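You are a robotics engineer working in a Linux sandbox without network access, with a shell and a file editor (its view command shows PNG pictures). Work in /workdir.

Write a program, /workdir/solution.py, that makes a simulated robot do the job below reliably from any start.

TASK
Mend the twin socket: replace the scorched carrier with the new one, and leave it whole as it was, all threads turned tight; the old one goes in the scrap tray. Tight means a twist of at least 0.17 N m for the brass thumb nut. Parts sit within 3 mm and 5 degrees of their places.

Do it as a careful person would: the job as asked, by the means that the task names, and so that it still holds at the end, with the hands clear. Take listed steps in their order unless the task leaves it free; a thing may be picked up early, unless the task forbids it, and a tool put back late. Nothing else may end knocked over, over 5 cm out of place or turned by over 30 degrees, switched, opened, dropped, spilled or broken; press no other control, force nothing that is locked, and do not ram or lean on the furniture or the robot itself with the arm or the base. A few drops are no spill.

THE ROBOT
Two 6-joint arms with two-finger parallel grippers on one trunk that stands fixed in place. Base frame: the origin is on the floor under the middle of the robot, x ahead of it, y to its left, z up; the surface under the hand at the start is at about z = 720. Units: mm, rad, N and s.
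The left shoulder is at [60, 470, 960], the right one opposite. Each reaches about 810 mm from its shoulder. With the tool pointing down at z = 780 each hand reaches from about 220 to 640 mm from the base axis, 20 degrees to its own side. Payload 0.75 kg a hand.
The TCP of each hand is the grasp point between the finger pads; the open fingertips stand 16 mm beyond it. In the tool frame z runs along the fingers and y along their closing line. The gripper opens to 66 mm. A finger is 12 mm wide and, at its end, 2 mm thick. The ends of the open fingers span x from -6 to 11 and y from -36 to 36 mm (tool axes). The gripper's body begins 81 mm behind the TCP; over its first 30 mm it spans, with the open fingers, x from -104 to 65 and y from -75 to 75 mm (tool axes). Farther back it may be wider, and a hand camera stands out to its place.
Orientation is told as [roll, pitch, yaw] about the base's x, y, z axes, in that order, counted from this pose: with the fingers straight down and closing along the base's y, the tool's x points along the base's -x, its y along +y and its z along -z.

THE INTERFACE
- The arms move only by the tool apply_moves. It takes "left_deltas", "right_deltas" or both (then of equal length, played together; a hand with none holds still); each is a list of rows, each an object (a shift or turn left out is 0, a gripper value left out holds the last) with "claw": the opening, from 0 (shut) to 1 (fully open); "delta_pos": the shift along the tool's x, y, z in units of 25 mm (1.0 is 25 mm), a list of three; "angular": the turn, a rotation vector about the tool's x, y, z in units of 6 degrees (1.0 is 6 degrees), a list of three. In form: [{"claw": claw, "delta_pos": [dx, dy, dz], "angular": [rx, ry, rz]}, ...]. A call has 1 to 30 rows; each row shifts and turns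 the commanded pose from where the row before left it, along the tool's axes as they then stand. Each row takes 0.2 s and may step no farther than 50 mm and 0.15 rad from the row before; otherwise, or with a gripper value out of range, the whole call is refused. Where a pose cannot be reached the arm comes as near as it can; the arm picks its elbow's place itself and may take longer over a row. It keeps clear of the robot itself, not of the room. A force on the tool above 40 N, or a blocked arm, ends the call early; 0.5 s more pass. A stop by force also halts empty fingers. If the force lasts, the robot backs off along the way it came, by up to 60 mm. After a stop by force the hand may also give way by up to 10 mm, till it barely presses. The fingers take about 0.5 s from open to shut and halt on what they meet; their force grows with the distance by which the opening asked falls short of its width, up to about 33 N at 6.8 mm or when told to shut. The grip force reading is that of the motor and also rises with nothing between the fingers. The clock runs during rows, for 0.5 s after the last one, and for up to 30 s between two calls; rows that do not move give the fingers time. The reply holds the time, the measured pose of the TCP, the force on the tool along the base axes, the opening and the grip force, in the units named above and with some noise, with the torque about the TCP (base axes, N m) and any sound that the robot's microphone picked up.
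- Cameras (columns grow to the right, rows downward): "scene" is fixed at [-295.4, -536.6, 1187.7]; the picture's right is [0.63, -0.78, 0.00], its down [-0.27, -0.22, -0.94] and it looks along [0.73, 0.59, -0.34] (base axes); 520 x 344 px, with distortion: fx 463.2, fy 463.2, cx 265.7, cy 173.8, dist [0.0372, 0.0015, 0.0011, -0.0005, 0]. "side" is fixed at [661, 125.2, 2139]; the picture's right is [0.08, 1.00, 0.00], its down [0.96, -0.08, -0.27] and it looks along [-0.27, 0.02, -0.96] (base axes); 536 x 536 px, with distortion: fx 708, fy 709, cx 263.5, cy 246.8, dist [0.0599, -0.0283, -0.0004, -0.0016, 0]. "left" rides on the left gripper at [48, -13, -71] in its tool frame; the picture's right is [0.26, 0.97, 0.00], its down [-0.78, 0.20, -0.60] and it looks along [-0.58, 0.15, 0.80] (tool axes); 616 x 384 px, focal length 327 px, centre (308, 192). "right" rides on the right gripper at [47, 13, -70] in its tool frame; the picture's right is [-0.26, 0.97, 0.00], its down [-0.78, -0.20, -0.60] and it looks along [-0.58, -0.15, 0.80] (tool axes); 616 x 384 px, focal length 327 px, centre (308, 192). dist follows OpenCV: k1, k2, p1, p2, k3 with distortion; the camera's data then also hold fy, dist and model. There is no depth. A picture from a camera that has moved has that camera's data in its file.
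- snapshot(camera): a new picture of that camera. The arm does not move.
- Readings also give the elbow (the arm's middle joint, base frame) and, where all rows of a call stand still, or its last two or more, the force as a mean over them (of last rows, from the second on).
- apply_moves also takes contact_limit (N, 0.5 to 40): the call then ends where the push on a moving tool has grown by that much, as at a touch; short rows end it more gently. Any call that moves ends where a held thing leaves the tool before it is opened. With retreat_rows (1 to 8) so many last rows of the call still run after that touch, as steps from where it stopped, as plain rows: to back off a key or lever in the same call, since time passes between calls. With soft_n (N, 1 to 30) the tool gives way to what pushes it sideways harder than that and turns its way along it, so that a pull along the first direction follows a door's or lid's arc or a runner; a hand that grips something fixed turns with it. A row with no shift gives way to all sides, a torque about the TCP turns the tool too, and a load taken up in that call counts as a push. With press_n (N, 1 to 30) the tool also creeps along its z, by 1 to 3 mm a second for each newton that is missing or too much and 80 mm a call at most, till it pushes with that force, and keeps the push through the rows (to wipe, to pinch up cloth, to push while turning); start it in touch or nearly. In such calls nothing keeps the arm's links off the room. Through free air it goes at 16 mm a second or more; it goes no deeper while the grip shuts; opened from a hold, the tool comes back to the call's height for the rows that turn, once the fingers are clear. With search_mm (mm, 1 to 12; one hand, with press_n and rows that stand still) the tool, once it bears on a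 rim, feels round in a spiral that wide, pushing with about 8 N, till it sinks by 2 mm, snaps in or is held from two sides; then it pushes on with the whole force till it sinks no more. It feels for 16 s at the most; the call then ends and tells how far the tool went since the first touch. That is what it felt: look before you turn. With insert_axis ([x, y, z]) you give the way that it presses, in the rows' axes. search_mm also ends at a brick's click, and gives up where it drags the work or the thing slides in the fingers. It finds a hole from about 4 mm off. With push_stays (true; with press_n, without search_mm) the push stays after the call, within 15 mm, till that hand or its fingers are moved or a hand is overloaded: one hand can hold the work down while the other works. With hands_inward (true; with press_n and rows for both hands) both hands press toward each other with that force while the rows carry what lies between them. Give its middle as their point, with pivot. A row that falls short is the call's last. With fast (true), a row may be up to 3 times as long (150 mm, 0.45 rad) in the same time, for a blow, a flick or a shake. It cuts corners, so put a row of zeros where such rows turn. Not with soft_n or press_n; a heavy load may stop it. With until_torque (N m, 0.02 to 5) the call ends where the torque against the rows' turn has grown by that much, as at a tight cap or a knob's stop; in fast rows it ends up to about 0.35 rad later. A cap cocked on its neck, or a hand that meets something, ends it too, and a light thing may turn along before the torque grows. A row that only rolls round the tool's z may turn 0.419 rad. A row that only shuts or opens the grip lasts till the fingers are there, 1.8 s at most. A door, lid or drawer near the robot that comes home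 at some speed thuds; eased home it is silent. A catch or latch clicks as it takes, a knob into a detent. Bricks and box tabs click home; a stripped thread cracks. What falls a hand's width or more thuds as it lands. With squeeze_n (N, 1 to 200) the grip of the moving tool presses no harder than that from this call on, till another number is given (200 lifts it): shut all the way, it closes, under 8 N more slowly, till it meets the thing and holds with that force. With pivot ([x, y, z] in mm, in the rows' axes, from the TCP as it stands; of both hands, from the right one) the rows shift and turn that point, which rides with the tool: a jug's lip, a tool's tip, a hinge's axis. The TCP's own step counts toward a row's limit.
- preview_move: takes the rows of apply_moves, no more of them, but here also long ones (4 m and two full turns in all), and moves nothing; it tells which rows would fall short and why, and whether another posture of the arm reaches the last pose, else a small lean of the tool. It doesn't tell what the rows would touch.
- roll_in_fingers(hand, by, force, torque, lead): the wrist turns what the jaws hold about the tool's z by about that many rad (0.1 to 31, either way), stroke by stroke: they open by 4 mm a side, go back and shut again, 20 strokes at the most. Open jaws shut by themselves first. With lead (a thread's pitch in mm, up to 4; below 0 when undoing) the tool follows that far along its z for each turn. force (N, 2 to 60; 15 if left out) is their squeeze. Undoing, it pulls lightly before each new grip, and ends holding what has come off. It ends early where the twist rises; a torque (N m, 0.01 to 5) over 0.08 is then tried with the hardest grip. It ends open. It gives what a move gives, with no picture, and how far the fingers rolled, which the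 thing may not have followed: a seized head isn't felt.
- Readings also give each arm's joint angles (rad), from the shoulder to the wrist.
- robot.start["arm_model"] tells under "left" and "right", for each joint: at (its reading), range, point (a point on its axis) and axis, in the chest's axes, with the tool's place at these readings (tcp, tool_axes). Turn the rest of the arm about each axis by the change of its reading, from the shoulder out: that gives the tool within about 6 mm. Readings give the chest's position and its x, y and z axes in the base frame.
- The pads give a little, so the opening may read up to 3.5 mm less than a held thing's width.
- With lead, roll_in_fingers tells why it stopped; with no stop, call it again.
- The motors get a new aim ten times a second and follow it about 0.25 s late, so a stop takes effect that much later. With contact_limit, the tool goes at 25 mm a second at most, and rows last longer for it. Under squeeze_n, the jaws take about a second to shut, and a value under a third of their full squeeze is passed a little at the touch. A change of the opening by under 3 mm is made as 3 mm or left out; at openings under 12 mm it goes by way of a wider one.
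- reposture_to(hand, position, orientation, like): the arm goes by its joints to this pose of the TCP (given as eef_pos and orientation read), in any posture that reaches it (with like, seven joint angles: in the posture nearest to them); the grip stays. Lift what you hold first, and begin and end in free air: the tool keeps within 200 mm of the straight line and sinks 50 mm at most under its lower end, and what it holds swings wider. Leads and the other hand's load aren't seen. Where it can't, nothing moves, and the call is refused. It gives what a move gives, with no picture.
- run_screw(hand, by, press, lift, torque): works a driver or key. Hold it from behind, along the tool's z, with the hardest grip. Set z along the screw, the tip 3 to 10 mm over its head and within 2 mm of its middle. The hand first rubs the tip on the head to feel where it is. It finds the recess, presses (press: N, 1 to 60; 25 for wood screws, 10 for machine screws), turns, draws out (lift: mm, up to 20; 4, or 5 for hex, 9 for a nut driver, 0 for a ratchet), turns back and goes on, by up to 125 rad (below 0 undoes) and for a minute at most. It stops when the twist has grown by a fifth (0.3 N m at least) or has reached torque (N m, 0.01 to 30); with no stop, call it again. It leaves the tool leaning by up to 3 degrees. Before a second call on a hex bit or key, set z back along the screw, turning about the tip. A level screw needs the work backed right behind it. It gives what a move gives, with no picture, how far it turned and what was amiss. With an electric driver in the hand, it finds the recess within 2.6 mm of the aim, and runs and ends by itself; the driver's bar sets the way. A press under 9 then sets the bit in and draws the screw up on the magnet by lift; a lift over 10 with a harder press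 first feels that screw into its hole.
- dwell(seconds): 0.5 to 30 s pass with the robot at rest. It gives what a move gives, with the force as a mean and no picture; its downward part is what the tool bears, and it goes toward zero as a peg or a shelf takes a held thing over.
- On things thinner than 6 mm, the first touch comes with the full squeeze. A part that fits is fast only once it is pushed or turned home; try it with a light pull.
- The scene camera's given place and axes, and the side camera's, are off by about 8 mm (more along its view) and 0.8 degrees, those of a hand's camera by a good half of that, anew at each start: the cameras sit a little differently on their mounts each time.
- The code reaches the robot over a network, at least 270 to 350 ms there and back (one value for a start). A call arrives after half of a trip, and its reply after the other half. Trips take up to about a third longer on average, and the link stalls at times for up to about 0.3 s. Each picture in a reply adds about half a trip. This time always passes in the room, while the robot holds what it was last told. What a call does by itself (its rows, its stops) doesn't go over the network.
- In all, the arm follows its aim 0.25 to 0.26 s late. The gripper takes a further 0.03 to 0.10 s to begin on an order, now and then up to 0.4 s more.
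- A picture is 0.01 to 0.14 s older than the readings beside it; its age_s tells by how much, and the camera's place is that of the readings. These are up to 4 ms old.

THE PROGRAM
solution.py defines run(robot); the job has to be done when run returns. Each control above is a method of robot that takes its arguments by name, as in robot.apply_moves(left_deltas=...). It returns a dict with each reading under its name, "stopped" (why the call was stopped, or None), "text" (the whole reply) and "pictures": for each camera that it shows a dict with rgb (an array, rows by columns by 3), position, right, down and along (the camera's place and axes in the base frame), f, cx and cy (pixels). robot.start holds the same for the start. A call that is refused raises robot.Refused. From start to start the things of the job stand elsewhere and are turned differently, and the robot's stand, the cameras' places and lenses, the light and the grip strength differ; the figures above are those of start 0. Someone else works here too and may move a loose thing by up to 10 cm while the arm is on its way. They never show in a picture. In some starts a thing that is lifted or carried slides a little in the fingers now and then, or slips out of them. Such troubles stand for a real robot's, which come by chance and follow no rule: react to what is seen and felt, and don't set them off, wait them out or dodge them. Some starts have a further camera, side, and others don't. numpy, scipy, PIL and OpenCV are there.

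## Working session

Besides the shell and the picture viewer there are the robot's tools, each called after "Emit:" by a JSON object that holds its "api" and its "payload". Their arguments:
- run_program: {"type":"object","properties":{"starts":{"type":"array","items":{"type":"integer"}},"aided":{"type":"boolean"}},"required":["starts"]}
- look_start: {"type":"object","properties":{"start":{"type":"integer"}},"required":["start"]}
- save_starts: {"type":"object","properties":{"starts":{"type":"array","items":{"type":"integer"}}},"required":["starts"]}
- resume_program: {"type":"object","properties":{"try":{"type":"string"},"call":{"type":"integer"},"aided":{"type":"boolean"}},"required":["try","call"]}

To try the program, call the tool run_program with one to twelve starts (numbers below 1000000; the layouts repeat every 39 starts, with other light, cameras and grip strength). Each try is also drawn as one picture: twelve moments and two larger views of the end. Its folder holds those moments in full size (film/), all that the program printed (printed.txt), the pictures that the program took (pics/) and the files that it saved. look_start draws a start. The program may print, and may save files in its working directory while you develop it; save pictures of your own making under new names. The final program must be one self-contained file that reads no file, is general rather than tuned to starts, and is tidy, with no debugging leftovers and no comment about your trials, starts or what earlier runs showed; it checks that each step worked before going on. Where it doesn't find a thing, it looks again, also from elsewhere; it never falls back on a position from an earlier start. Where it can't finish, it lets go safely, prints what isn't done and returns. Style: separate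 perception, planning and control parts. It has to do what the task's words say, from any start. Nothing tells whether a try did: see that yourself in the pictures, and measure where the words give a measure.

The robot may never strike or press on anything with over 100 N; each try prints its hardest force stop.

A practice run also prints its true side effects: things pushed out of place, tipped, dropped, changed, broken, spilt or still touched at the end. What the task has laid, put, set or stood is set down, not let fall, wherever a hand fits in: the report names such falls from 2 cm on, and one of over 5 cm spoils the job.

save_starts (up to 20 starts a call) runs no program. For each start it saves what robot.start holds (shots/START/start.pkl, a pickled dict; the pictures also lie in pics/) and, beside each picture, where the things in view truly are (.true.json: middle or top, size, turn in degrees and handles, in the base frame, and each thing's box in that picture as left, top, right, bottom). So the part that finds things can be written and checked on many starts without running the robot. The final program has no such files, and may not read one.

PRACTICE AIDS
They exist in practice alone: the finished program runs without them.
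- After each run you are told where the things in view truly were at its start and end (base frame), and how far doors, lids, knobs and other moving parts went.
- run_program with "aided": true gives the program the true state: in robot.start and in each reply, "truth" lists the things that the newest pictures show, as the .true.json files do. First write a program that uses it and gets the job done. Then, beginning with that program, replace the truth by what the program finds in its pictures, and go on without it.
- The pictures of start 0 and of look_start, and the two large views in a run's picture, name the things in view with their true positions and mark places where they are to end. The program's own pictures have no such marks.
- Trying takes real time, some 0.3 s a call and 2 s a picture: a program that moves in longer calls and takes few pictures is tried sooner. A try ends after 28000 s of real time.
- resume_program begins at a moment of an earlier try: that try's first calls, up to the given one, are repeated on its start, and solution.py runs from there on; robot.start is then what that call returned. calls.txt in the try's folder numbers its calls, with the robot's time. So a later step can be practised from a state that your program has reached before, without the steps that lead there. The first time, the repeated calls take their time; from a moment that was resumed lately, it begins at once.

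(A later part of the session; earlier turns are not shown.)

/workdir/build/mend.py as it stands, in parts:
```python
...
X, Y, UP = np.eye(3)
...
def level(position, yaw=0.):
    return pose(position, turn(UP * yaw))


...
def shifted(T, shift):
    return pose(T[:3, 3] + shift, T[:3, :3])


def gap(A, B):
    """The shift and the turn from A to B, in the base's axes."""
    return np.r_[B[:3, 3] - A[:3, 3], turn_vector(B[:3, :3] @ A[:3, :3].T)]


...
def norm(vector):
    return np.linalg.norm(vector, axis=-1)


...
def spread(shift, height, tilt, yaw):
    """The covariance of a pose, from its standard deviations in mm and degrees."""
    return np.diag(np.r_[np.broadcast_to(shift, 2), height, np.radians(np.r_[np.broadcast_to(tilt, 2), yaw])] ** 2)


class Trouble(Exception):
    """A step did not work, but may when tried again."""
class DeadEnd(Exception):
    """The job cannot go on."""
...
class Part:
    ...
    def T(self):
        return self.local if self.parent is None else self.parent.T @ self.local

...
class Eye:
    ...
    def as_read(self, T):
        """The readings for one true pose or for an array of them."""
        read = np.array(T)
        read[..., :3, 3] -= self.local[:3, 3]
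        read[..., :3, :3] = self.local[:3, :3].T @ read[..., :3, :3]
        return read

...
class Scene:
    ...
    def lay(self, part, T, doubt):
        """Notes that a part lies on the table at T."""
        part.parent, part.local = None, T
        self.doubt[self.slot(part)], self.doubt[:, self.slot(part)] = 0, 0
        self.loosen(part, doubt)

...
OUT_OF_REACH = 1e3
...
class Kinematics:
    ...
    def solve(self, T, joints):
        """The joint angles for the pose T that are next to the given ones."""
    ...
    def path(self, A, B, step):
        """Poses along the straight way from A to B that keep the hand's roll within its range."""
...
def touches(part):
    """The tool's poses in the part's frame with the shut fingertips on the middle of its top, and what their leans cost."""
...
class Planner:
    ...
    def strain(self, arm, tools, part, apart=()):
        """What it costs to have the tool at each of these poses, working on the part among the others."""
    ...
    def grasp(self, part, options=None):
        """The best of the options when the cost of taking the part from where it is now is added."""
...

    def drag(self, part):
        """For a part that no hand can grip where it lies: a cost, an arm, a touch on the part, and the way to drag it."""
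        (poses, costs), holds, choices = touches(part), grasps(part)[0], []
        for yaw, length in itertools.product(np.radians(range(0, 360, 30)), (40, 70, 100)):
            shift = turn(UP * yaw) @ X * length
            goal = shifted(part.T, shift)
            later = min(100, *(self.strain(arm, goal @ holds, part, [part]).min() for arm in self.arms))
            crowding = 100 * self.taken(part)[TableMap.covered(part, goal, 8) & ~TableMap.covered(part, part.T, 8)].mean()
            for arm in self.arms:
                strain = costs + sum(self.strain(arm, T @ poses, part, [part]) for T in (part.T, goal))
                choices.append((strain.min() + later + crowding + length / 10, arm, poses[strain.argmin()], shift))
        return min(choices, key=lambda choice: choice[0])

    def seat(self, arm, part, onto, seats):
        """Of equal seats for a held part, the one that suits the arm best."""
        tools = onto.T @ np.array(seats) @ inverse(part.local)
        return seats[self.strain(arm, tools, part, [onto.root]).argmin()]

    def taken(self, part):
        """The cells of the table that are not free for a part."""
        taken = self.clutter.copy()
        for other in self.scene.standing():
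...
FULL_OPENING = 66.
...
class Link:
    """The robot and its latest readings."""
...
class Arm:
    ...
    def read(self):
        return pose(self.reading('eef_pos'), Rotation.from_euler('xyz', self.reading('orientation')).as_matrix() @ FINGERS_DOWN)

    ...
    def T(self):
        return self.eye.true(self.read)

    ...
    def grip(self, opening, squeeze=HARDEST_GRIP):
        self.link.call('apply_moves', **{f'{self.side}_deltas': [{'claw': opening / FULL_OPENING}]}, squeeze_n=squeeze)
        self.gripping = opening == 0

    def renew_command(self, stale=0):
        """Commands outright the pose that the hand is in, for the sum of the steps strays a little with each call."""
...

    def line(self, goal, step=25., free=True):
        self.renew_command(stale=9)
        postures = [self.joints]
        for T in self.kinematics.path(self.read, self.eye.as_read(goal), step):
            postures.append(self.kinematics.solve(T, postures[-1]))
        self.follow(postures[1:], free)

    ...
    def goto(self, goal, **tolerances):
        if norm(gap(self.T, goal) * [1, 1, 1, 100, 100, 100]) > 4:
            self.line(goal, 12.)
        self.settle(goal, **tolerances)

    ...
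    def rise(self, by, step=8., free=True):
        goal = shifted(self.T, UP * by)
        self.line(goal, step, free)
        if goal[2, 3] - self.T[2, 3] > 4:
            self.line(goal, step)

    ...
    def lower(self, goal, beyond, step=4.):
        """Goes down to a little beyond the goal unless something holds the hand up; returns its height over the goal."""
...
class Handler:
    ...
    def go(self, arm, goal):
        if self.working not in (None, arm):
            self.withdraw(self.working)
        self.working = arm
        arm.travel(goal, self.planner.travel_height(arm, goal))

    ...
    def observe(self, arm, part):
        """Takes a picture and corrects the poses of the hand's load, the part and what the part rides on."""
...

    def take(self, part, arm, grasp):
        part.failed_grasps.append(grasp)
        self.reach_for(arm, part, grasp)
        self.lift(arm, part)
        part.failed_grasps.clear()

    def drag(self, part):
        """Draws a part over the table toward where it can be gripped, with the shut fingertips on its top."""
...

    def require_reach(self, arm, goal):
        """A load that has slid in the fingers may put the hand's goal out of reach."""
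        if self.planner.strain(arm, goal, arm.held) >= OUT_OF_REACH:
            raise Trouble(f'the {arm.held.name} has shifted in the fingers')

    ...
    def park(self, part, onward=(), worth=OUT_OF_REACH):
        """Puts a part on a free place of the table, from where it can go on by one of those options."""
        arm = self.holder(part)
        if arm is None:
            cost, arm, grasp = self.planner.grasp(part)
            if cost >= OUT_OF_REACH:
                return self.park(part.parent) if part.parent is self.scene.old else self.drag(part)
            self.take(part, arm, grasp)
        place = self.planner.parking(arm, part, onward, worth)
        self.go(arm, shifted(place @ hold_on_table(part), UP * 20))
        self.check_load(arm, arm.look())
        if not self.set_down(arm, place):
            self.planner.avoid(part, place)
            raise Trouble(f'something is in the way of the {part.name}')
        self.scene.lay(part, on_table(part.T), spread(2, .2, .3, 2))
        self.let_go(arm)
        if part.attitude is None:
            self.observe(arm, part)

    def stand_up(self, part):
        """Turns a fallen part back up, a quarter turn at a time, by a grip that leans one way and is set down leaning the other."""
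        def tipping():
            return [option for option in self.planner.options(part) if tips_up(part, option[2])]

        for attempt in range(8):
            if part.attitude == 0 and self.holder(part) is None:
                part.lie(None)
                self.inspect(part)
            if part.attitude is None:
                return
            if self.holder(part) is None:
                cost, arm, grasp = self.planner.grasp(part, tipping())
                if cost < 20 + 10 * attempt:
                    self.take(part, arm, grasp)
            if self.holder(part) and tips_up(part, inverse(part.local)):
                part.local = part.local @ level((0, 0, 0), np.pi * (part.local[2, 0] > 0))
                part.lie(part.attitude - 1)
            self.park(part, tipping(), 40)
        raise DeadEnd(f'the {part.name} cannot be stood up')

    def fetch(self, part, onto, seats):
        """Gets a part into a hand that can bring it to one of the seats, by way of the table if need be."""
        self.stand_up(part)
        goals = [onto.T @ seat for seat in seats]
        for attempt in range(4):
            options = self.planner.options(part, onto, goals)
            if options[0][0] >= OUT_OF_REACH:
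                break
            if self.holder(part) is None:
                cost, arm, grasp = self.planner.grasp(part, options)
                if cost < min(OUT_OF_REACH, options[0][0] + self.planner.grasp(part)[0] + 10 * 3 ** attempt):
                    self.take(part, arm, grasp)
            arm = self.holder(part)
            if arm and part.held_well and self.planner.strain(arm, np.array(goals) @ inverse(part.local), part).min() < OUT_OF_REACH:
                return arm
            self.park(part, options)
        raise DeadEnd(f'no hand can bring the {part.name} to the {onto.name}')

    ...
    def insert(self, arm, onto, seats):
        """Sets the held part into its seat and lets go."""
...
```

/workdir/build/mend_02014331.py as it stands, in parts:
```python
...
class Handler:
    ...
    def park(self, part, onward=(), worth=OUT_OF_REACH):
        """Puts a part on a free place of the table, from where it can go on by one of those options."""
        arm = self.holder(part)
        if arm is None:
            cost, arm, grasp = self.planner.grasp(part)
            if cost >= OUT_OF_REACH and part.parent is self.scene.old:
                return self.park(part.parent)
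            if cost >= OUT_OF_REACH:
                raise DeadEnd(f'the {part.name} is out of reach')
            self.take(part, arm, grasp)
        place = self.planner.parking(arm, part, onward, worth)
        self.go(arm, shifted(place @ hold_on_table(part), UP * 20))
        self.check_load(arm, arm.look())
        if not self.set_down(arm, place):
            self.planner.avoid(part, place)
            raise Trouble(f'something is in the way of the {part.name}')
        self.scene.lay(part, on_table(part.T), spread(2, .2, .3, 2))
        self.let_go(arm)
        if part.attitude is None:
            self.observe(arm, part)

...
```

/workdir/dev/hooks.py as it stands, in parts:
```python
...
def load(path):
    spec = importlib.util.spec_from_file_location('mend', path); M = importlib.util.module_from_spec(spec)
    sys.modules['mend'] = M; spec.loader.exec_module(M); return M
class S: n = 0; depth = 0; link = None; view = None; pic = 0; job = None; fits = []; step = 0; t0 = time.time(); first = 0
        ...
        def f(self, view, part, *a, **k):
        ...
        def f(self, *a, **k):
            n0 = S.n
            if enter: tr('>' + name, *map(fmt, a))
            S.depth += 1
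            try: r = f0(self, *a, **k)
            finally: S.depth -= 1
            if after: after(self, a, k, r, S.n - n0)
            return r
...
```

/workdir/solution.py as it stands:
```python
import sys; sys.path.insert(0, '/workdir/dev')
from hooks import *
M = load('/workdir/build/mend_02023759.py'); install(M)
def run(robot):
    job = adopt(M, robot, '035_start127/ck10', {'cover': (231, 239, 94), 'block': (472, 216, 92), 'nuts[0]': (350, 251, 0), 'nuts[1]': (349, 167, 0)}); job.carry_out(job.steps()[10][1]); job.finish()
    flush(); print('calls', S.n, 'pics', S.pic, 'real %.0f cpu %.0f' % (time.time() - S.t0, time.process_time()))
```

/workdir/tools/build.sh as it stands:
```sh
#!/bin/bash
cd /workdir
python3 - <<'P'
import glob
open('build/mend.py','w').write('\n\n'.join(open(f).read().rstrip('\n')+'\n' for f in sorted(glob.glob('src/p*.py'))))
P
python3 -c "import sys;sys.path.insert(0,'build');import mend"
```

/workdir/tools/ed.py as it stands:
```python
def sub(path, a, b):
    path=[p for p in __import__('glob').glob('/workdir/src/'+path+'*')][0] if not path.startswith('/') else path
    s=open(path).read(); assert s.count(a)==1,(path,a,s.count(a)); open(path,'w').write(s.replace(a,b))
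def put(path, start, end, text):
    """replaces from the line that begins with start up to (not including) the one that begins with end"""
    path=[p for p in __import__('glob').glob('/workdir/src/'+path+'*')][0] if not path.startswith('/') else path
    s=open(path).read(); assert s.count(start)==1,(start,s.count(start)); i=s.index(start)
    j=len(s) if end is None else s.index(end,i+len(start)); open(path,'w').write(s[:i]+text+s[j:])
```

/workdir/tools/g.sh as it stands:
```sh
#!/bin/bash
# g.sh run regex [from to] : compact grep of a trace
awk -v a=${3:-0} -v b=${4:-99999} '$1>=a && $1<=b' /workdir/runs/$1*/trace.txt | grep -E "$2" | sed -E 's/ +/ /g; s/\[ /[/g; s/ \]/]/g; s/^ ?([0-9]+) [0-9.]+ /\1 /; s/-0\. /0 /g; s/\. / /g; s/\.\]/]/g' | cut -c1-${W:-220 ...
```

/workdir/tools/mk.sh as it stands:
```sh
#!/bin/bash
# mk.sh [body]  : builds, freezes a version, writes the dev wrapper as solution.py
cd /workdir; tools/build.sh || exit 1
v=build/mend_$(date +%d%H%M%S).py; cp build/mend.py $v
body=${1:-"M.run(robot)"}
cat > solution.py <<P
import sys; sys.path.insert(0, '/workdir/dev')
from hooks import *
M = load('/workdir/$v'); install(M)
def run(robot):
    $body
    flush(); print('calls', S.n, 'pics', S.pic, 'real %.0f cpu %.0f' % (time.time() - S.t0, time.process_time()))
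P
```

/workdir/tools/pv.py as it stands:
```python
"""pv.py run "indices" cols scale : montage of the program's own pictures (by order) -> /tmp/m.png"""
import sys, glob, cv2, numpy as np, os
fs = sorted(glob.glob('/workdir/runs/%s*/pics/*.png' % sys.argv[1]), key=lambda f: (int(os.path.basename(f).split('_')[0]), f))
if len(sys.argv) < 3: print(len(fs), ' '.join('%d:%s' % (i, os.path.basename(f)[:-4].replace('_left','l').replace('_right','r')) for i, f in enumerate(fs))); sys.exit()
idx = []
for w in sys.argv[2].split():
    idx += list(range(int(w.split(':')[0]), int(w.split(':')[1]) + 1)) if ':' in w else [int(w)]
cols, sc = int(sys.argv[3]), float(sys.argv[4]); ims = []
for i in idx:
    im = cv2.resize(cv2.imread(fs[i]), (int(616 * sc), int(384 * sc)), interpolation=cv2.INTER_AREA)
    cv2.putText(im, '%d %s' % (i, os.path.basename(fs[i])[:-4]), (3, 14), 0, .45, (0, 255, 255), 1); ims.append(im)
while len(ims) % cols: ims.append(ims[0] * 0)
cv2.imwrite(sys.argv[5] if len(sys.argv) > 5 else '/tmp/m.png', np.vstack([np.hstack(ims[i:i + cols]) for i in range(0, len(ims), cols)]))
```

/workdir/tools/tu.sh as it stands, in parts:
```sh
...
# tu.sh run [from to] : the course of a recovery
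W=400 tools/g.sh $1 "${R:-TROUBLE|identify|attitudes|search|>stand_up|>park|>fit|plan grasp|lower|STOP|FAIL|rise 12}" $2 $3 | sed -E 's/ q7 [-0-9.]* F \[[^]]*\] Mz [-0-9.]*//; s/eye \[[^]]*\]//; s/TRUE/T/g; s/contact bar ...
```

Emit:
{"api": "resume_program", "payload": {"try": "034_start127", "call": 432, "aided": true}}

```text
start 127: the program ran to its end; ended at 877 s after 61 calls; force stops 0; side effects: none; picture: runs/037_start127/film.png
truly, at the start (base frame, mm): socket block middle [470.0, 225.0, 757.0], turned -88.0 degrees; new carrier middle [306.0, 362.0, 734.0], turned -167.0 degrees; socket cover middle [470.0, 225.0, 760.0], turned -88.0 degrees; brass thumb nut middle [467.0, 284.0, 786.0], turned -88.0 degrees; brass thumb nut middle [472.0, 165.0, 786.0], turned -88.0 degrees; scrap tray top [324.0, -79.0, 724.0], turned -119.0 degrees; scrap tray middle [324.0, -79.0, 734.0], turned -119.0 degrees; clothes peg middle [310.0, 80.0, 725.0], turned -85.0 degrees; spares board middle [299.0, 399.0, 723.0], turned -87.0 degrees; cream plug of the power strip middle [585.0, 15.0, 743.0], turned -139.0 degrees
truly, at the end (base frame, mm): socket block middle [472.0, 216.0, 757.0], turned -88.0 degrees; new carrier middle [473.0, 216.0, 748.0], turned 92.0 degrees; socket cover middle [473.0, 216.0, 760.0], turned -88.0 degrees; contact bar middle [464.0, 215.0, 758.0], turned -88.0 degrees; contact bar middle [483.0, 216.0, 758.0], turned -88.0 degrees; brass thumb nut middle [350.0, 251.0, 726.0], turned 164.0 degrees; brass thumb nut middle [349.0, 167.0, 726.0], turned 148.0 degrees; scorched carrier middle [328.0, -80.0, 732.0], turned 91.0 degrees; scrap tray top [324.0, -79.0, 724.0], turned -119.0 degrees;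 spares board middle [299.0, 399.0, 723.0], turned -87.0 degrees; tape drawer middle [303.0, 381.0, 606.0], slid to 0.0 (shut 0.0, open 260.0); leaflet middle [640.0, 490.0, 853.0], turned -90.0 degrees; clothes peg middle [310.0, 80.0, 725.0], turned -85.0 degrees; scrap tray middle [324.0, -79.0, 734.0], turned -119.0 degrees
truly, parts that move: tape drawer slides from 0 (shut) to 260 (open) mm: 0 at the start, 0 to 0 on the way, 0 at the end
calls 525 pics 71 real 808 cpu 5
```

```bash
cd /workdir; W=190 tools/g.sh 037_start127 "." | head -40; python3 tools/pv.py 037_start127 "0:3" 4 .5
```

```text
464 === STEP 10 call 464 real 720 cpu 1
464 >fit cover socket ([0 0 20])
464 >fetch cover socket ([0 0 20])
464 >stand_up cover
464 plan grasp (1084.80,left,[-1.9 0 38.3]) lean 10
464 plan grasp (1084.53,left,[-1.9 0 38.3]) lean 10
464 >park cover [.]
464 plan grasp (1084.53,left,[-1.9 0 38.3]) lean 10
464 >drag cover
466 travel 2 h 799 left [-0.2 0.2 -0.5] posture [355.6 1.1 0.3] l at [234.3 237.2 816.7] q7 0.32 F [-7.1 7.1 4.1] Mz -0.14 w 65.5
467 grip 66.0 l at [234.6 237 816.7] q7 0.32 F [-6.7 6.7 4.2] Mz -0.12 w 65.5
468 look 65 l at [234.6 237 816.7] q7 0.32 F [-6.7 6.7 4.2] Mz -0.12 w 65.5
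468 track cover ok 0.94/118 d [2.4 -1.4 0 0 0 -0.1] eye [0.3 2.3 0.7 -0.5 1.4 -0.1] TRUE [231, 239, 740] y-86 t0 err [1.3 2.5 0] -0.1
469 grip 0 l at [234 232 815.7] q7 0.32 F [-6.1 6.7 2.8] Mz 0.05 w 0.0
472 settle 2 left [-0.6 0.3 -0.3 3.1 1.6 0.7]
477 lower 5 left [2 -1.3 -1.5 -6.9 -7.5 2.8] l at [237.3 238.7 774.7] q7 0.30 F [5.7 -2.3 26.8] Mz -0.07 w 0.0 
480 rise 40 l at [277.9 236.8 815.3] q7 0.26 F [-0.9 0.4 -8.9] Mz 0.08 w 0.0 
481 grip 66.0 l at [278.2 236.5 815.7] q7 0.26 F [-0.3 -0.6 -7.6] Mz 0.04 w 65.7
482 look 66 l at [278.2 236.5 815.7] q7 0.26 F [-0.3 -0.6 -7.6] Mz 0.04 w 65.7
482 track cover ok 0.98/112 d [-0.8 0.2 0 0 0 5.4] eye [0.3 2.6 1 -0.6 1.4 -0.2] TRUE [270, 237, 740] y-81 t0 err [1.2 1.8 -0] 0.3
482 plan grasp (0.20,left,[-1.5 0 36.6]) lean 8
482 plan grasp (0.17,left,[-1.5 0 36.6]) lean 8
482 >reach_for left cover [-1.5 0 36.6]
483 travel 1 h 799 left [0.1 1.2 -0.2] posture [341.8 0.9 -0.4] l at [271.3 236 811.8] q7 -0.41 F [9 -10.2 -6.1] Mz 0.10 w 65.7
484 grip 66.0 l at [271.2 236.5 812.5] q7 -0.41 F [8 -8.5 -4.8] Mz 0.10 w 65.7
485 look 67 l at [271.2 236.5 812.5] q7 -0.41 F [8 -8.5 -4.8] Mz 0.10 w 65.7
485 track cover ok 0.95/107 d [0 0 0 0 0 0.3] eye [0.7 5 0.1 -0.3 1.4 0] TRUE [270, 237, 740] y-81 t0 err [1.2 1.8 -0] 0.7
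487 settle 1 left [1 -0.3 0.9 0.2 0.9 -4.2]
488 look 68 l at [270.4 237.5 780.7] q7 -0.39 F [0.2 -0.3 -1.5] Mz 0.08 w 65.7
488 track cover ok 0.96/107 d [0 0.1 0 0 0 0.1] eye [1.2 5.2 -0.1 -0.4 1.7 0.1] TRUE [270, 237, 740] y-81 t0 err [1.1 1.7 -0] 0.7
491 lower 3 left [0.4 -0.3 -0.5 2.2 -2.5 -2] l at [271.8 236.9 756.1] q7 -0.37 F [-1.8 3.7 5.9] Mz 0.11 w 65.7 
491 >lift left cover
492 grip 0 l at [272 236.8 756] q7 -0.38 F [-3.7 4.2 7.7] Mz 0.05 w 57.3
493 rise 12 l at [271.5 236.3 767.3] q7 -0.39 F [0.4 -1.5 -10.1] Mz -0.14 w 57.3 TRUE [270, 236, 751] y-81 t0 err [1.2 2.3 0.3] 0.5
494 look 69 l at [271.5 236.3 767.3] q7 -0.39 F [0.4 -1.5 -10.1] Mz -0.14 w 57.3
494 measure cover ok 0.93/94 d [0.2 -0.1 0.1 0.1 0 0.3] local [-2.7 0.1 35.8] TRUE [270, 236, 751] y-81 t0 err [1.3 2.6 0.4] 0.7
494 >insert left socket ([0 0 20])
495 rise 77 l at [271 236.9 842.4] q7 -0.42 F [0.6 1.2 -9.8] Mz -0.04 w 57.3 TRUE [269, 237, 826] y-81 t0 err [1.7 2.3 0.5] 1.0
496 travel 2 h 844 left [1 -0.7 0.4] posture [505.2 1.2 -0.9] l at [470.9 214.4 844.5] q7 -0.86 F [-14.7 9.7 -0.3] Mz -0.04 w 57.3
496 >look_past left socket [0 0 20]
```

View /tmp/m.png

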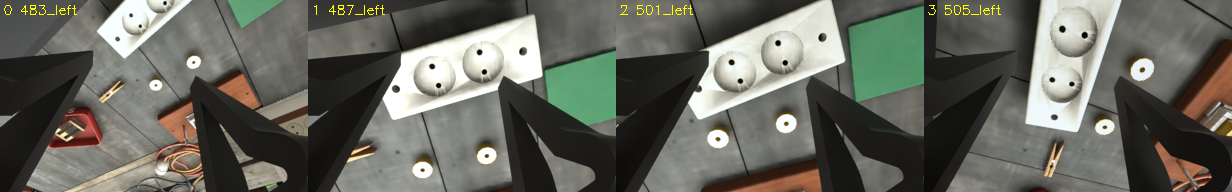

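```bash
cd /workdir; grep -l "the socket was not where\|the socket has moved\|scrap tray was not\|scrap tray has moved" runs/*/printed.txt; cat > tools/jump.py <<'E'
"""jump.py run... : things that jumped while no hand held them"""
import sys, glob, pickle, numpy as np
for d in sorted(g for r in sys.argv[1:] for g in glob.glob('/workdir/runs/%s*/log.pkl' % r)):
    last = {}
    with open(d, 'rb') as f:
        while True:
            try: n, c, k, r = pickle.load(f)
            except EOFError: break
            for t in r.get('truth', []):
                if t['name'] in ('socket block', 'scrap tray', 'socket cover', 'new carrier', 'scorched carrier') and 'centre' in t:
                    p = np.r_[t['centre'], t['yaw']]; q = last.get(t['name']); last[t['name']] = p
                    if q is not None and np.linalg.norm((p - q)[:2]) > 30 and abs(p[2] - q[2]) < 7 and p[2] < 758:
                        near = min(np.linalg.norm(np.array(r[s + '_eef_pos']) - p[:3]) for s in ('left', 'right'))
                        if near > 50: print(d.split('/')[-2], n, t['name'], q.astype(int), p.astype(int))
E
python3 tools/jump.py 02 03 | head -30
```

```text
runs/016_start12/printed.txt
runs/023_start12/printed.txt
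runs/023_start17/printed.txt
runs/025_start12/printed.txt
runs/025_start17/printed.txt
runs/025_start38/printed.txt
runs/032_start51/printed.txt
runs/034_start125/printed.txt
023_start12 147 socket block [406 236 757 -93] [ 346  268  757 -146]
025_start12 793 socket block [417 233 757 -95] [364 304 757 169]
025_start12 793 new carrier [416 233 748 -94] [363 305 748 169]
025_start17 793 socket block [ 355  250  757 -133] [452 274 757 -22]
025_start17 793 new carrier [ 355  251  748 -133] [452 273 748 -22]
025_start17 798 socket block [443 259 757 -38] [346 328 757 146]
025_start17 798 new carrier [443 259 748 -38] [346 328 748 145]
025_start38 724 socket block [ 388  234  757 -104] [ 348  269  757 -157]
025_start38 724 new carrier [ 388  234  748 -105] [ 348  269  748 -158]
027_start0 288 new carrier [ 295  258  733 -101] [ 235  265  729 -110]
027_start20 279 socket cover [ 295  208  740 -171] [ 282  236  740 -173]
027_start29 73 socket block [223 104 757 -90] [268 121 757 -89]
029_start29 45 socket block [223 105 757 -91] [262 118 757 -87]
032_start51 400 socket block [405 235 757 -94] [ 424  111  757 -103]
032_start51 400 new carrier [406 234 748 -94] [ 424  110  748 -103]
032_start68 42 socket block [223 104 757 -91] [263 118 757 -87]
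033_start68 45 socket block [223 105 757 -91] [263 119 757 -88]
```

```bash
cd /workdir; W=170 tools/g.sh 032_start51 "STOP|TROUBLE|track socket|STEP|travel" 385 412 | head -14; for r in 027 029 032 033 035; do for d in runs/${r}_*; do n=$(grep -c "STOP.*held thing left" $d/trace.txt); m=$(grep -E "TROUBLE.*(not where|has moved)" $d/trace.txt | sed -E 's/ +/ /g; s/^ ?([0-9]+).*TROUBLE the ([a-z]+ ?[a-z]*) (was|has).*/\1:\2/' | tr '\n' ','); [ "$n$m" != "0" ] && echo "$(basename $d) drops $n $m"; done; done
```

```text
403 travel 5 h 828 left [0.9 -0.9 3.8] posture [581.6 0.9 -2.5] l at [421.7 -89.6 814.5] q7 -2.49 F [-7.2 12.4 3.3] Mz 0.08 w 41.5
027_start0 drops 0 292:new carrier,
027_start29 drops 0 703:thumb nut,
029_start0 drops 0 513:thumb nut,
029_start13 drops 0 614:thumb nut,
029_start25 drops 1 
029_start36 drops 1 497:contact bar,509:contact bar,515:contact bar,521:contact bar,527:contact bar,532:contact bar,
029_start4 drops 1 
029_start6 drops 0 501:thumb nut,523:thumb nut,
032_start43 drops 8 
032_start51 drops 0 450:socket,497:thumb nut,733:thumb nut,
032_start56 drops 2 557:thumb nut,
032_start62 drops 1 
032_start68 drops 0 335:new carrier,
```

```bash
cd /workdir; f=$(grep -l "thumb nut is out of reach" runs/0[23]*/printed.txt); echo $f; for x in $f; do r=$(basename $(dirname $x)); W=170 tools/g.sh $r "TROUBLE|search|identify|plan" | tail -7; done; for r in 027_start29 029_start0 029_start13 029_start6 032_start51 032_start56; do W=150 tools/g.sh $r "search thumb nut ok" | sed -E 's/d \[([^]]*)\] local.*TRUE/d \1 T/' | cut -c1-110; done
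```

```text
runs/027_start29/printed.txt
694 plan grasp (3.55,left,[0 0 20.8]) lean 0
703 search thumb nut ok 0.40/77 d [44.1 -48.5 0.1 0 0 54.3] local [214.6 -6.9 720.1] TRUE [210, -14, 726] y-161 t0 err [4.6 7.1 0.1] 41.0
703 !!! TROUBLE the thumb nut was not where it had been
703 plan grasp (0.00,left,[0 0 20.8]) lean 0
703 plan grasp (1115.83,left,[0 0 20.8]) lean 0
703 plan grasp (1115.57,right,[0 0 20.8]) lean 0
703 plan grasp (1115.57,right,[0 0 20.8]) lean 0
703 search thumb nut ok 0.40/77 d 44.1 -48.5 0.1 0 0 54.3 T [210, -14, 726] y-161 t0 err [4.6 7.1 0.1] 41.0
513 search thumb nut ok 0.74/76 d 42.7 71.1 0.1 0 0.1 -25.6 T [241, -24, 726] y-125 t0 err [-2.6 -1.9 0.1] -0.
614 search thumb nut ok 0.63/36 d -27.6 67.3 0 0 0 66.6 T [343, 139, 726] y-144 t0 err [7.1 3.7 0.1] 0.2
501 search thumb nut ok 0.66/21 d 1.2 68.8 0.1 0 0 37.9 T [261, 69, 726] y-142 t0 err [-13.5 -0.6 0.1] 16.1
491 search thumb nut ok 0.23/40 d 97.4 29.7 0.1 0 0 41.5 T [373, 8, 726] y-125 t0 err [-10.9 3.4 0.1] 4.9
727 search thumb nut ok 0.50/100 d -42.2 57.3 0.1 0 0 78.4 T [438, -8, 726] y-121 t0 err [-18.7 0.3 0.1] 22.4
```

```bash
cd /workdir; cat > /tmp/e.py <<'E'
exec(open('tools/ed.py').read())
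sub('p5', '''    def take(self, part, arm, grasp):
        part.failed_grasps.append(grasp)
''', '''    def take(self, part, arm, grasp):
        if len(part.failed_grasps) >= 3 and self.drag(part):
            raise Trouble(f'the {part.name} had to be dragged clear')
        part.failed_grasps.append(grasp)
''')
put('p5', '    def drag(self, part):', '    def require_reach', '''    def drag(self, part):
        """Draws a part toward where it can be gripped, with the shut fingertips on its top; tells whether a hand could do that."""
        cost, arm, touch, shift = self.planner.drag(part)
        if cost >= OUT_OF_REACH or not part.loose:
            return False
        part.failed_grasps.clear()
        self.go(arm, shifted(part.T @ touch, UP * 40))
        arm.grip(FULL_OPENING)
        self.observe(arm, part)
        arm.grip(0, part.squeeze)
        arm.goto(shifted(part.T @ touch, UP * 8), across=1.5)
        arm.lower(part.T @ touch, beyond=12, step=3.)
        start = arm.T
        arm.line(shifted(start, shift - UP * 2), 5., free=False)
        self.scene.lay(part, shifted(part.T, gap(start, arm.T)[:3] * [1, 1, 0]), spread(8, .2, .3, 10))
        arm.rise(40)
        arm.grip(FULL_OPENING)
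        self.observe(arm, part)
        return True

''')
sub('p5', '''            if cost >= OUT_OF_REACH:
                return self.park(part.parent) if part.parent is self.scene.old else self.drag(part)
''', '''            if cost >= OUT_OF_REACH and part.parent is self.scene.old:
                return self.park(part.parent)
            if cost >= OUT_OF_REACH:
                if self.drag(part):
                    return
                raise DeadEnd(f'the {part.name} is out of reach')
''')
sub('p5', '''        for attempt in range(8):
            try:
''', '''        for attempt in range(10):
            try:
''')
E
python3 /tmp/e.py; tools/build.sh; cat > tools/dm.py <<'E'
"""dm.py part yaw: map of where a part can be gripped (.), dragged (d) or neither (#)"""
import sys,pickle; sys.path.insert(0,'/workdir/dev')
from hooks import *
M=load('/workdir/build/mend.py'); M.Link.__getstate__ = lambda self: {}
job,*_=pickle.load(open('/workdir/runs/035_start127/ck10.pkl','rb'))
sc,P=job.scene,job.planner
for p in (sc.block,sc.tray,sc.cover,*sc.nuts): sc.lay(p,M.level((2000,0,720)),M.spread(1,1,1,1))
P.relief[:]=720
for name,yaw in (('nuts[0]',0),('cover',90),('new',90),('new',0)):
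    part=eval('sc.'+name); print(name,yaw,'y from 560 down to -400 in 40s')
    for x in (180,190,200,210,220,230,240,250,480,520,560):
        row=''
        for y in range(560,-401,-40):
            sc.lay(part,M.level((x,y,720),np.radians(yaw)),M.spread(1,1,1,1))
            if P.grasp(part)[0]<1e3: row+='.'
            else:
                t=M.touches(part)[0]; row+='d' if min(P.strain(a,part.T@t,part,[part]).min() for a in job.arms)<1e3 else '#'
        print(x,row)
    sc.lay(part,M.level((2000,0,720)),M.spread(1,1,1,1))
E
time python3 tools/dm.py | pr -2 -t -w 100
```

```text
nuts[0] 0 y from 560 down to -400 in 40s	  new 90 y from 560 down to -400 in 40s
180 #########ddddddddddd#####			  180 #########ddddddddddd#####
190 ddddddddddddd............			  190 ddddddddddddddddddddddddd
200 .........................			  200 ddddddddddddddddddddddddd
210 .........................			  210 ddddddddddddddddddddddddd
220 .........................			  220 ddddddddddddddddddddddddd
230 .........................			  230 .........................
240 .........................			  240 .........................
250 .........................			  250 .........................
480 .........................			  480 .........................
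520 .........................			  520 .........................
560 ..............d..........			  560 .........................
cover 90 y from 560 down to -400 in 40s		  new 0 y from 560 down to -400 in 40s
180 ########ddddddddddddd####			  180 #########ddddddddddd#####
190 ddddddddddddddddddddddddd			  190 ddddddddddddd............
200 ddddddddddddddddddddddddd			  200 .........................
210 ddddddddddddddddddddddddd			  210 .........................
220 ddddddddddddddddddddddddd			  220 .........................
230 ddddddddddddddddddddddddd			  230 .........................
240 ddddddddddddddddddddddddd			  240 .........................
250 ddddddddddddddddddddddddd			  250 .........................
480 .........................			  480 .........................
520 .........................			  520 .........................
560 .............ddd.........			  560 ..............d..........
real	0m28.915s
user	0m29.076s
sys	0m0.039s
```

```bash
cd /workdir; cat > /tmp/e.py <<'E'
exec(open('tools/ed.py').read())
sub('p5', '''        self.go(arm, shifted(part.T @ touch, UP * 40))
        arm.grip(FULL_OPENING)
''', '''        self.go(arm, shifted(part.T @ touch, UP * 40))
        arm.grip(part.opening)
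''')
sub('p5', '''        arm.rise(40)
        arm.grip(FULL_OPENING)
''', '''        arm.rise(40)
        arm.grip(part.opening)
''')
sub('p5', '''        for attempt in range(4):
            options =''', '''        for attempt in range(5):
            options =''')
E
python3 /tmp/e.py; grep "=== STEP" runs/035_start127/trace.txt | sed -n '6,8p'; tools/mk.sh "job = restore(robot, '035_start127/ck06'); sc = job.scene; [job.carry_out(lambda: job.drag(p)) for p in (sc.old, sc.nuts[0], sc.new, sc.nuts[1])]; [job.carry_out(s[1]) for s in job.steps()[6:10]]; job.finish()"
```

```text
 233  438.9  === STEP 5 call 233 real 651 cpu 22
 262  488.9  === STEP 6 call 262 real 721 cpu 26
 355  654.9  === STEP 7 call 355 real 943 cpu 33
```

Emit:
{"api": "resume_program", "payload": {"try": "035_start127", "call": 262, "aided": true}}

```text
start 127: the program crashed; ended at 1114 s after 359 calls; force stops 0; side effects: none; picture: runs/038_start127/film.png
truly, at the start (base frame, mm): socket block middle [470.0, 225.0, 757.0], turned -88.0 degrees; new carrier middle [306.0, 362.0, 734.0], turned -167.0 degrees; socket cover middle [470.0, 225.0, 760.0], turned -88.0 degrees; brass thumb nut middle [467.0, 284.0, 786.0], turned -88.0 degrees; brass thumb nut middle [472.0, 165.0, 786.0], turned -88.0 degrees; scrap tray top [324.0, -79.0, 724.0], turned -119.0 degrees; scrap tray middle [324.0, -79.0, 734.0], turned -119.0 degrees; clothes peg middle [310.0, 80.0, 725.0], turned -85.0 degrees; spares board middle [299.0, 399.0, 723.0], turned -87.0 degrees; cream plug of the power strip middle [585.0, 15.0, 743.0], turned -139.0 degrees
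truly, at the end (base frame, mm): socket block middle [474.0, 216.0, 757.0], turned -87.0 degrees; new carrier middle [339.0, 344.0, 734.0], turned -168.0 degrees; socket cover middle [279.0, 201.0, 740.0], turned -86.0 degrees; contact bar middle [397.0, 75.0, 738.0], turned 165.0 degrees; contact bar middle [393.0, 56.0, 738.0], turned 165.0 degrees; brass thumb nut middle [348.0, 242.0, 726.0], turned 143.0 degrees; brass thumb nut middle [346.0, 164.0, 726.0], turned 159.0 degrees; scorched carrier middle [395.0, 65.0, 728.0], turned 165.0 degrees; scrap tray top [324.0, -79.0, 724.0], turned -119.0 degrees; clothes peg middle [310.0, 80.0, 725.0], turned -85.0 degrees; spares board middle [299.0, 399.0, 723.0], turned -87.0 degrees; tape drawer middle [303.0, 381.0, 606.0], slid to 0.0 (shut 0.0, open 260.0); cream plug of the power strip middle [585.0, 15.0, 743.0], turned -139.0 degrees; scrap tray middle [324.0, -79.0, 734.0], turned -119.0 degrees; leaflet middle [640.0, 490.0, 853.0], turned -90.0 degrees
truly, parts that move: tape drawer slides from 0 (shut) to 260 (open) mm: 0 at the start, 0 to 0 on the way, 0 at the end; tool drawer slides from 0 (shut) to 260 (open) mm: 0 at the start, 0 to 0 on the way, 0 at the end
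Trying again: the scorched carrier has moved.
Trying again: the scorched carrier has moved.
Trying again: the scorched carrier has moved.
Trying again: the scorched carrier has moved.
Trying again: the thumb nut has moved.
Trying again: the thumb nut has moved.
Trying again: the thumb nut has moved.
Trying again: the thumb nut has moved.
Trying again: the thumb nut has moved.
Trying again: the thumb nut has moved.
Trying again: the thumb nut has moved.
Trying again: the thumb nut has moved.
Trying again: the thumb nut has moved.
Trying again: the thumb nut has moved.
Trying again: the thumb nut has moved.
Trying again: the thumb nut has moved.
Trying again: the thumb nut has moved.
Traceback (most recent call last):
  File "solution.py", line 5, in run
    job = restore(robot, '035_start127/ck06'); sc = job.scene; [job.carry_out(lambda: job.drag(p)) for p in (sc.old, sc.nuts[0], sc.new, sc.nuts[1])]; [job.carry_out(s[1]) for s in job.steps()[6:10]]; job.finish()
                                                                ~~~~~~~~~~~~~^^^^^^^^^^^^^^^^^^^^^
  File "/workdir/dev/hooks.py", line 132, in carry
    return carry0(self, step)
  File "/workdir/build/mend_02025554.py", line 1969, in carry_out
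    raise DeadEnd('it did not work after several tries')
mend.DeadEnd: it did not work after several tries
```

```bash
cd /workdir; W=330 tools/g.sh 038_start127 "track|lower|rise 40|>drag" | sed -E 's/eye \[[^]]*\]//; s/q7 [-0-9.]* //; s/Mz.*//' | cut -c1-150 | sed -n '1,14p;26,46p;56,68p'
```

```text
262 >drag scorched carrier
266 track scorched carrier ok 0.68/280 d [0 0 0 0.1 0 0.2]  TRUE [390, 55, 728] y-177 t0 err [-4.2 3.1 0.5] -0.8
276 lower 1 left [1.6 -1.7 11.9 -7.2 -7.7 0.4] l at [381 52.4 766.1] F [4.7 -7.2 8.6] 
278 rise 40 l at [362.4 85.4 807.1] F [0.5 0 -8.1] 
280 track scorched carrier ok 0.78/292 d [16.8 -32.8 0.1 0.1 -0.1 0.2]  TRUE [390, 54, 728] y-177 t0 err [-5.1 5.4 0.6] -0.5
280 >drag scorched carrier
284 track scorched carrier ok 0.78/289 d [0 0 0 0 -0.1 0.1]  TRUE [390, 54, 728] y-177 t0 err [-5.1 5.4 0.6] -0.4
294 lower 2 left [1.5 -2.1 10.2 -8.5 -5.5 -0.3] l at [382.8 50.5 764.4] F [2.3 -2.4 10.9] 
297 rise 40 l at [363.7 84.3 804.2] F [0.5 -0.1 -7.5] 
299 track scorched carrier ok 0.82/283 d [16.1 -33.1 0.1 -0.1 0 0.1]  TRUE [390, 54, 728] y-177 t0 err [-6.5 6.9 0.6] -0.3
299 >drag scorched carrier
302 track scorched carrier ok 0.76/290 d [0.1 0 0 0.1 0 -0.2]  TRUE [390, 54, 728] y-177 t0 err [-6.4 6.9 0.6] -0.5
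312 lower 1 left [1.6 -2 10.3 -7.4 -7.3 -0.9] l at [381.7 52.1 764.5] F [8.7 -12.5 5] 
314 rise 40 l at [363.5 85 804.3] F [0 -0.7 -7.5] 
350 >drag thumb nut
356 track thumb nut ok 0.78/73 d [1.1 -1.1 0 0 0 -0]  TRUE [350, 169, 726] y148 t0 err [-2.3 -0.2 0] 22.0
363 lower 4 left [0.4 -0.8 -1.7 -4.6 -0.2 1] l at [355.6 166.8 747.6] F [-5.1 4.3 14.1] 
365 rise 40 l at [375.7 201.4 784.3] F [-0.9 1 -9.1] 
367 track thumb nut ok 0.81/51 d [13.1 33.9 0 0 0 -0]  TRUE [351, 170, 726] y148 t0 err [-1.7 2 0] 22.0
367 >drag thumb nut
373 track thumb nut ok 0.77/74 d [0 0.4 0 0 0 -0]  TRUE [351, 170, 726] y148 t0 err [-1.7 1.6 0] 21.9
381 lower 5 left [2 -1.8 -1.5 -8.5 -4.8 3.3] l at [358.7 168.4 747.7] F [-6.4 5.9 13.3] 
383 rise 40 l at [378.2 134.5 783.1] F [0.5 2.4 -7.4] 
385 track thumb nut ok 0.84/60 d [23.8 -27.5 0.1 0 0 0]  TRUE [351, 169, 726] y151 t0 err [-0.4 -0.3 0] 19.0
385 >drag thumb nut
391 track thumb nut ok 0.77/74 d [0.1 0 0 0 0 -0.1]  TRUE [351, 169, 726] y151 t0 err [-0.5 -0.3 0] 18.9
398 lower 4 left [1.4 -1 -2.2 -4.2 -3 1.7] l at [359.3 166.4 747] F [-4.9 4.8 12.5] 
400 rise 40 l at [380.7 200 785.3] F [-0.6 0.6 -9.7] 
402 track thumb nut ok 0.85/61 d [28.5 -42 0.1 0 0 0]  TRUE [351, 249, 726] y159 t0 err [0.3 -0.5 0] 10.9
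402 >drag thumb nut
408 track thumb nut ok 0.89/57 d [0 0 0 0 0 -3.5]  TRUE [351, 249, 726] y159 t0 err [0.2 -0.5 0] 7.4
416 lower 5 left [0.9 -1.4 -2.6 -4 -2.7 -2.1] l at [357.6 241.9 746.7] F [-7.8 4.2 19.7] 
418 rise 40 l at [358.8 170.7 785.2] F [-1 1.3 -8.7] 
420 track thumb nut ok 0.77/74 d [1.9 14.4 0 0 0 -0]  TRUE [346, 164, 726] y159 t0 err [0.5 0.6 0.1] 7.4
420 >drag new carrier
458 >drag thumb nut
463 track thumb nut ok 0.78/73 d [0.1 -0.5 0 0 0 -3.3]  TRUE [351, 249, 726] y157 t0 err [1.7 0.3 -0] 24.4
472 lower 5 left [2.3 -0.2 -3.5 -7.9 -5.9 2.2] l at [362.5 249.3 745.7] F [-1.6 3.4 16.8] 
475 rise 40 l at [381.3 216.6 782.5] F [0.2 -0.6 -8.7] 
477 track thumb nut ok 0.80/74 d [17.6 -26.8 0 0 0 1]  TRUE [351, 244, 726] y164 t0 err [2.9 -1.8 -0] 18.4
477 >drag thumb nut
482 track thumb nut ok 0.78/74 d [0.1 -0.2 0 0 0 -0.9]  TRUE [351, 244, 726] y164 t0 err [2.8 -1.6 -0] 17.5
490 lower 5 left [0.3 -0.1 -3.2 1.8 -0.1 -2.8] l at [361.7 242.5 746] F [-6.1 4.6 19.1] 
492 rise 40 l at [382.2 207 785.1] F [2.6 -2 -8.9] 
494 track thumb nut ok 0.82/74 d [17.8 -32.8 0 0 0 -0.3]  TRUE [351, 244, 726] y170 t0 err [3.8 -3.6 -0] 11.2
494 >drag thumb nut
500 track thumb nut ok 0.78/74 d [0.1 -0.4 0 0 0 0.9]  TRUE [351, 244, 726] y170 t0 err [3.7 -3.2 -0] 12.1
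508 lower 5 left [1.9 -1 -2.9 -6.9 -5.1 0.3] l at [364.1 240.1 746.3] F [-2.2 3 15.4] 
```

```bash
cd /workdir; python3 - <<'P'
import pickle,numpy as np
np.set_printoptions(precision=1,suppress=True)
for run,spans in (('038_start127',[(275,278),(293,296),(362,364),(380,382),(415,417),(428,440)]),('037_start127',[(476,479)])):
  with open('runs/%s/log.pkl'%run,'rb') as f:
    while True:
        try: n,c,k,r=pickle.load(f)
        except EOFError: break
        if any(a<=n<=b for a,b in spans): print(n,c[:5],len(k.get('left_deltas',[])),np.array(r['left_eef_pos']),np.array(r['left_ft_force']))
P
W=330 tools/g.sh 038_start127 "track|lower|rise 40|>drag" 420 458 | sed -E 's/eye \[[^]]*\]//; s/q7 [-0-9.]* //; s/Mz.*//' | cut -c1-150
```

```text
275 apply 4 [383.   46.2 763.3] [ 0.2 -3.7  0.9]
276 apply 5 [383.   46.1 763.2] [ 4.7 -7.2  8.6]
277 apply 12 [364.   79.5 762.9] [ 11.8 -14.8  -6.9]
278 apply 8 [364.4  79.1 804.2] [ 0.5  0.  -8.1]
293 apply 5 [385.8  42.8 763.3] [-4.8  7.7  5.9]
294 apply 5 [386.3  42.2 763.1] [ 2.3 -2.4 10.9]
295 apply 12 [367.3  76.  762.4] [ 10.9 -15.2  -7.1]
296 repos 0 [367.7  76.3 762. ] [-1.4  4.2 -1.5]
362 apply 5 [357.2 163.9 748.8] [-3.2  4.2  8.7]
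363 apply 5 [357.5 163.7 748.8] [-5.1  4.3 14.1]
364 apply 12 [377.9 198.  746.2] [ 9.1 -9.6 -7.5]
380 apply 2 [358.  165.5 748.9] [-8.   9.3  8. ]
381 apply 5 [359.5 163.9 749.2] [-6.4  5.9 13.3]
382 apply 12 [379.4 129.8 746.1] [-9.7 11.4  3.5]
415 apply 2 [355.6 239.6 749. ] [-2.3  1.  10.4]
416 apply 5 [356.2 239.2 748.8] [-7.8  4.2 19.7]
417 apply 18 [356.6 168.8 748.2] [-8.4  9.4  4. ]
428 apply 6 [303.  362.8 767.4] [-10.6   2.1   3.1]
429 repos 0 [303.1 362.7 767.7] [-1.8  0.3 -1.3]
430 apply 5 [302.9 362.5 764.6] [-8.1  3.3  5. ]
431 apply 2 [304.2 361.9 761.9] [-0.7  1.4  6.3]
432 apply 5 [303.7 362.1 759.9] [-6.5  2.6 11.6]
433 apply 5 [303.9 362.1 759.6] [-6.5  1.8 20.5]
434 apply 12 [337.3 341.7 759.5] [-13.1   4.7  13.8]
435 apply 8 [337.8 341.4 798.7] [-2.  -0.3 -8.3]
436 apply 1 [339.1 341.4 800.2] [ 5.6 -3.5 -6.1]
420 track thumb nut ok 0.77/74 d [1.9 14.4 0 0 0 -0]  TRUE [346, 164, 726] y159 t0 err [0.5 0.6 0.1] 7.4
420 >drag new carrier
426 track new carrier ok 0.90/173 d [-3.1 1.2 1.7 -2 8.1 0.8]  TRUE [306, 362, 734] y-167 t0 err [2.9 1.2 -7] -0.1
433 lower 4 left [0.4 -0.1 -0.7 -1.6 -0.5 -1.8] l at [308 362 753.5] F [-6.5 1.8 20.5] 
435 rise 40 l at [341.9 341.3 792.6] F [-2 -0.3 -8.3] 
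437 track new carrier ok 0.94/149 d [-0.4 2.6 -0.1 0 0 -0.9]  TRUE [339, 344, 734] y-168 t0 err [2.3 1.2 -7] 0.1
437 >drag thumb nut
444 track thumb nut ok 0.76/74 d [-0.4 0.5 0 0 0 -0]  TRUE [350, 248, 726] y159 t0 err [-0.1 2.1 0] 22.5
453 lower 5 left [1.7 -0.2 -5 0.4 -5.1 3.1] l at [359.2 250.1 744.2] F [-8 7 11.6] 
456 rise 40 l at [379.1 216.5 782.1] F [4.1 -2.1 -8.3] 
458 track thumb nut ok 0.81/74 d [16.4 -32.7 0 0 0 3.3]  TRUE [351, 249, 726] y157 t0 err [1.9 -0.1 0] 27.7
458 >drag thumb nutTraceback (most recent call last):
  File "<stdin>", line 8, in <module>
KeyError: 'left_eef_pos'
```

```bash
cd /workdir; cat > /tmp/e.py <<'E'
exec(open('tools/ed.py').read())
sub('p4', '''    def line(self, goal, step=25., free=True):
        self.renew_command(stale=9)
        postures = [self.joints]
        for T in self.kinematics.path(self.read, self.eye.as_read(goal), step):
            postures.append(self.kinematics.solve(T, postures[-1]))
''', '''    def line(self, goal, step=25., free=True, push=0.):
        """Goes straight to the goal; to bear on something, it aims lower all the way by the push."""
        self.renew_command(stale=9)
        postures = [self.joints]
        for T in self.kinematics.path(self.read, self.eye.as_read(goal), step):
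            postures.append(self.kinematics.solve(shifted(T, -UP * push), postures[-1]))
''')
sub('p5', '''        arm.line(shifted(start, shift - UP * 2), 5., free=False)
''', '''        arm.line(shifted(start, shift), 5., free=False, push=6.)
''')
E
python3 /tmp/e.py; cat >> dev/hooks.py <<'E'

def once(M, f, *a):
    try: return f(*a)
    except M.Trouble as t: print('trouble', t)
E
tools/mk.sh "job = restore(robot, '035_start127/ck06'); sc = job.scene; [once(M, job.drag, p) for p in (sc.old, sc.nuts[0], sc.cover, sc.nuts[1], sc.old, sc.cover)]; [job.carry_out(s[1]) for s in job.steps()[6:10]]; job.finish()"
```

```text
(no output)
```

Emit:
{"api": "resume_program", "payload": {"try": "035_start127", "call": 262, "aided": true}}

```text
start 127: the program ran to its end; ended at 960 s after 260 calls; force stops 0; side effects: none; picture: runs/039_start127/film.png
truly, at the start (base frame, mm): socket block middle [470.0, 225.0, 757.0], turned -88.0 degrees; new carrier middle [306.0, 362.0, 734.0], turned -167.0 degrees; socket cover middle [470.0, 225.0, 760.0], turned -88.0 degrees; brass thumb nut middle [467.0, 284.0, 786.0], turned -88.0 degrees; brass thumb nut middle [472.0, 165.0, 786.0], turned -88.0 degrees; scrap tray top [324.0, -79.0, 724.0], turned -119.0 degrees; scrap tray middle [324.0, -79.0, 734.0], turned -119.0 degrees; clothes peg middle [310.0, 80.0, 725.0], turned -85.0 degrees; spares board middle [299.0, 399.0, 723.0], turned -87.0 degrees; cream plug of the power strip middle [585.0, 15.0, 743.0], turned -139.0 degrees
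truly, at the end (base frame, mm): socket block middle [473.0, 216.0, 757.0], turned -87.0 degrees; new carrier middle [473.0, 215.0, 748.0], turned 93.0 degrees; socket cover middle [287.0, 194.0, 740.0], turned -86.0 degrees; contact bar middle [464.0, 215.0, 758.0], turned -87.0 degrees; contact bar middle [483.0, 215.0, 758.0], turned -86.0 degrees; brass thumb nut middle [351.0, 248.0, 726.0], turned 169.0 degrees; brass thumb nut middle [350.0, 175.0, 726.0], turned 153.0 degrees; scorched carrier middle [327.0, -79.0, 732.0], turned 91.0 degrees; scrap tray top [324.0, -79.0, 724.0], turned -119.0 degrees; spares board middle [299.0, 399.0, 723.0], turned -87.0 degrees; tape drawer middle [303.0, 381.0, 606.0], slid to 0.0 (shut 0.0, open 260.0); leaflet middle [640.0, 490.0, 853.0], turned -90.0 degrees; clothes peg middle [310.0, 80.0, 725.0], turned -85.0 degrees; scrap tray middle [324.0, -79.0, 734.0], turned -119.0 degrees
truly, parts that move: tape drawer slides from 0 (shut) to 260 (open) mm: 0 at the start, 0 to 0 on the way, 0 at the end; tool drawer slides from 0 (shut) to 260 (open) mm: 0 at the start, 0 to 0 on the way, 0 at the end
trouble the scorched carrier has moved
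trouble the thumb nut has moved
trouble the thumb nut has moved
calls 522 pics 70 real 406 cpu 25
```

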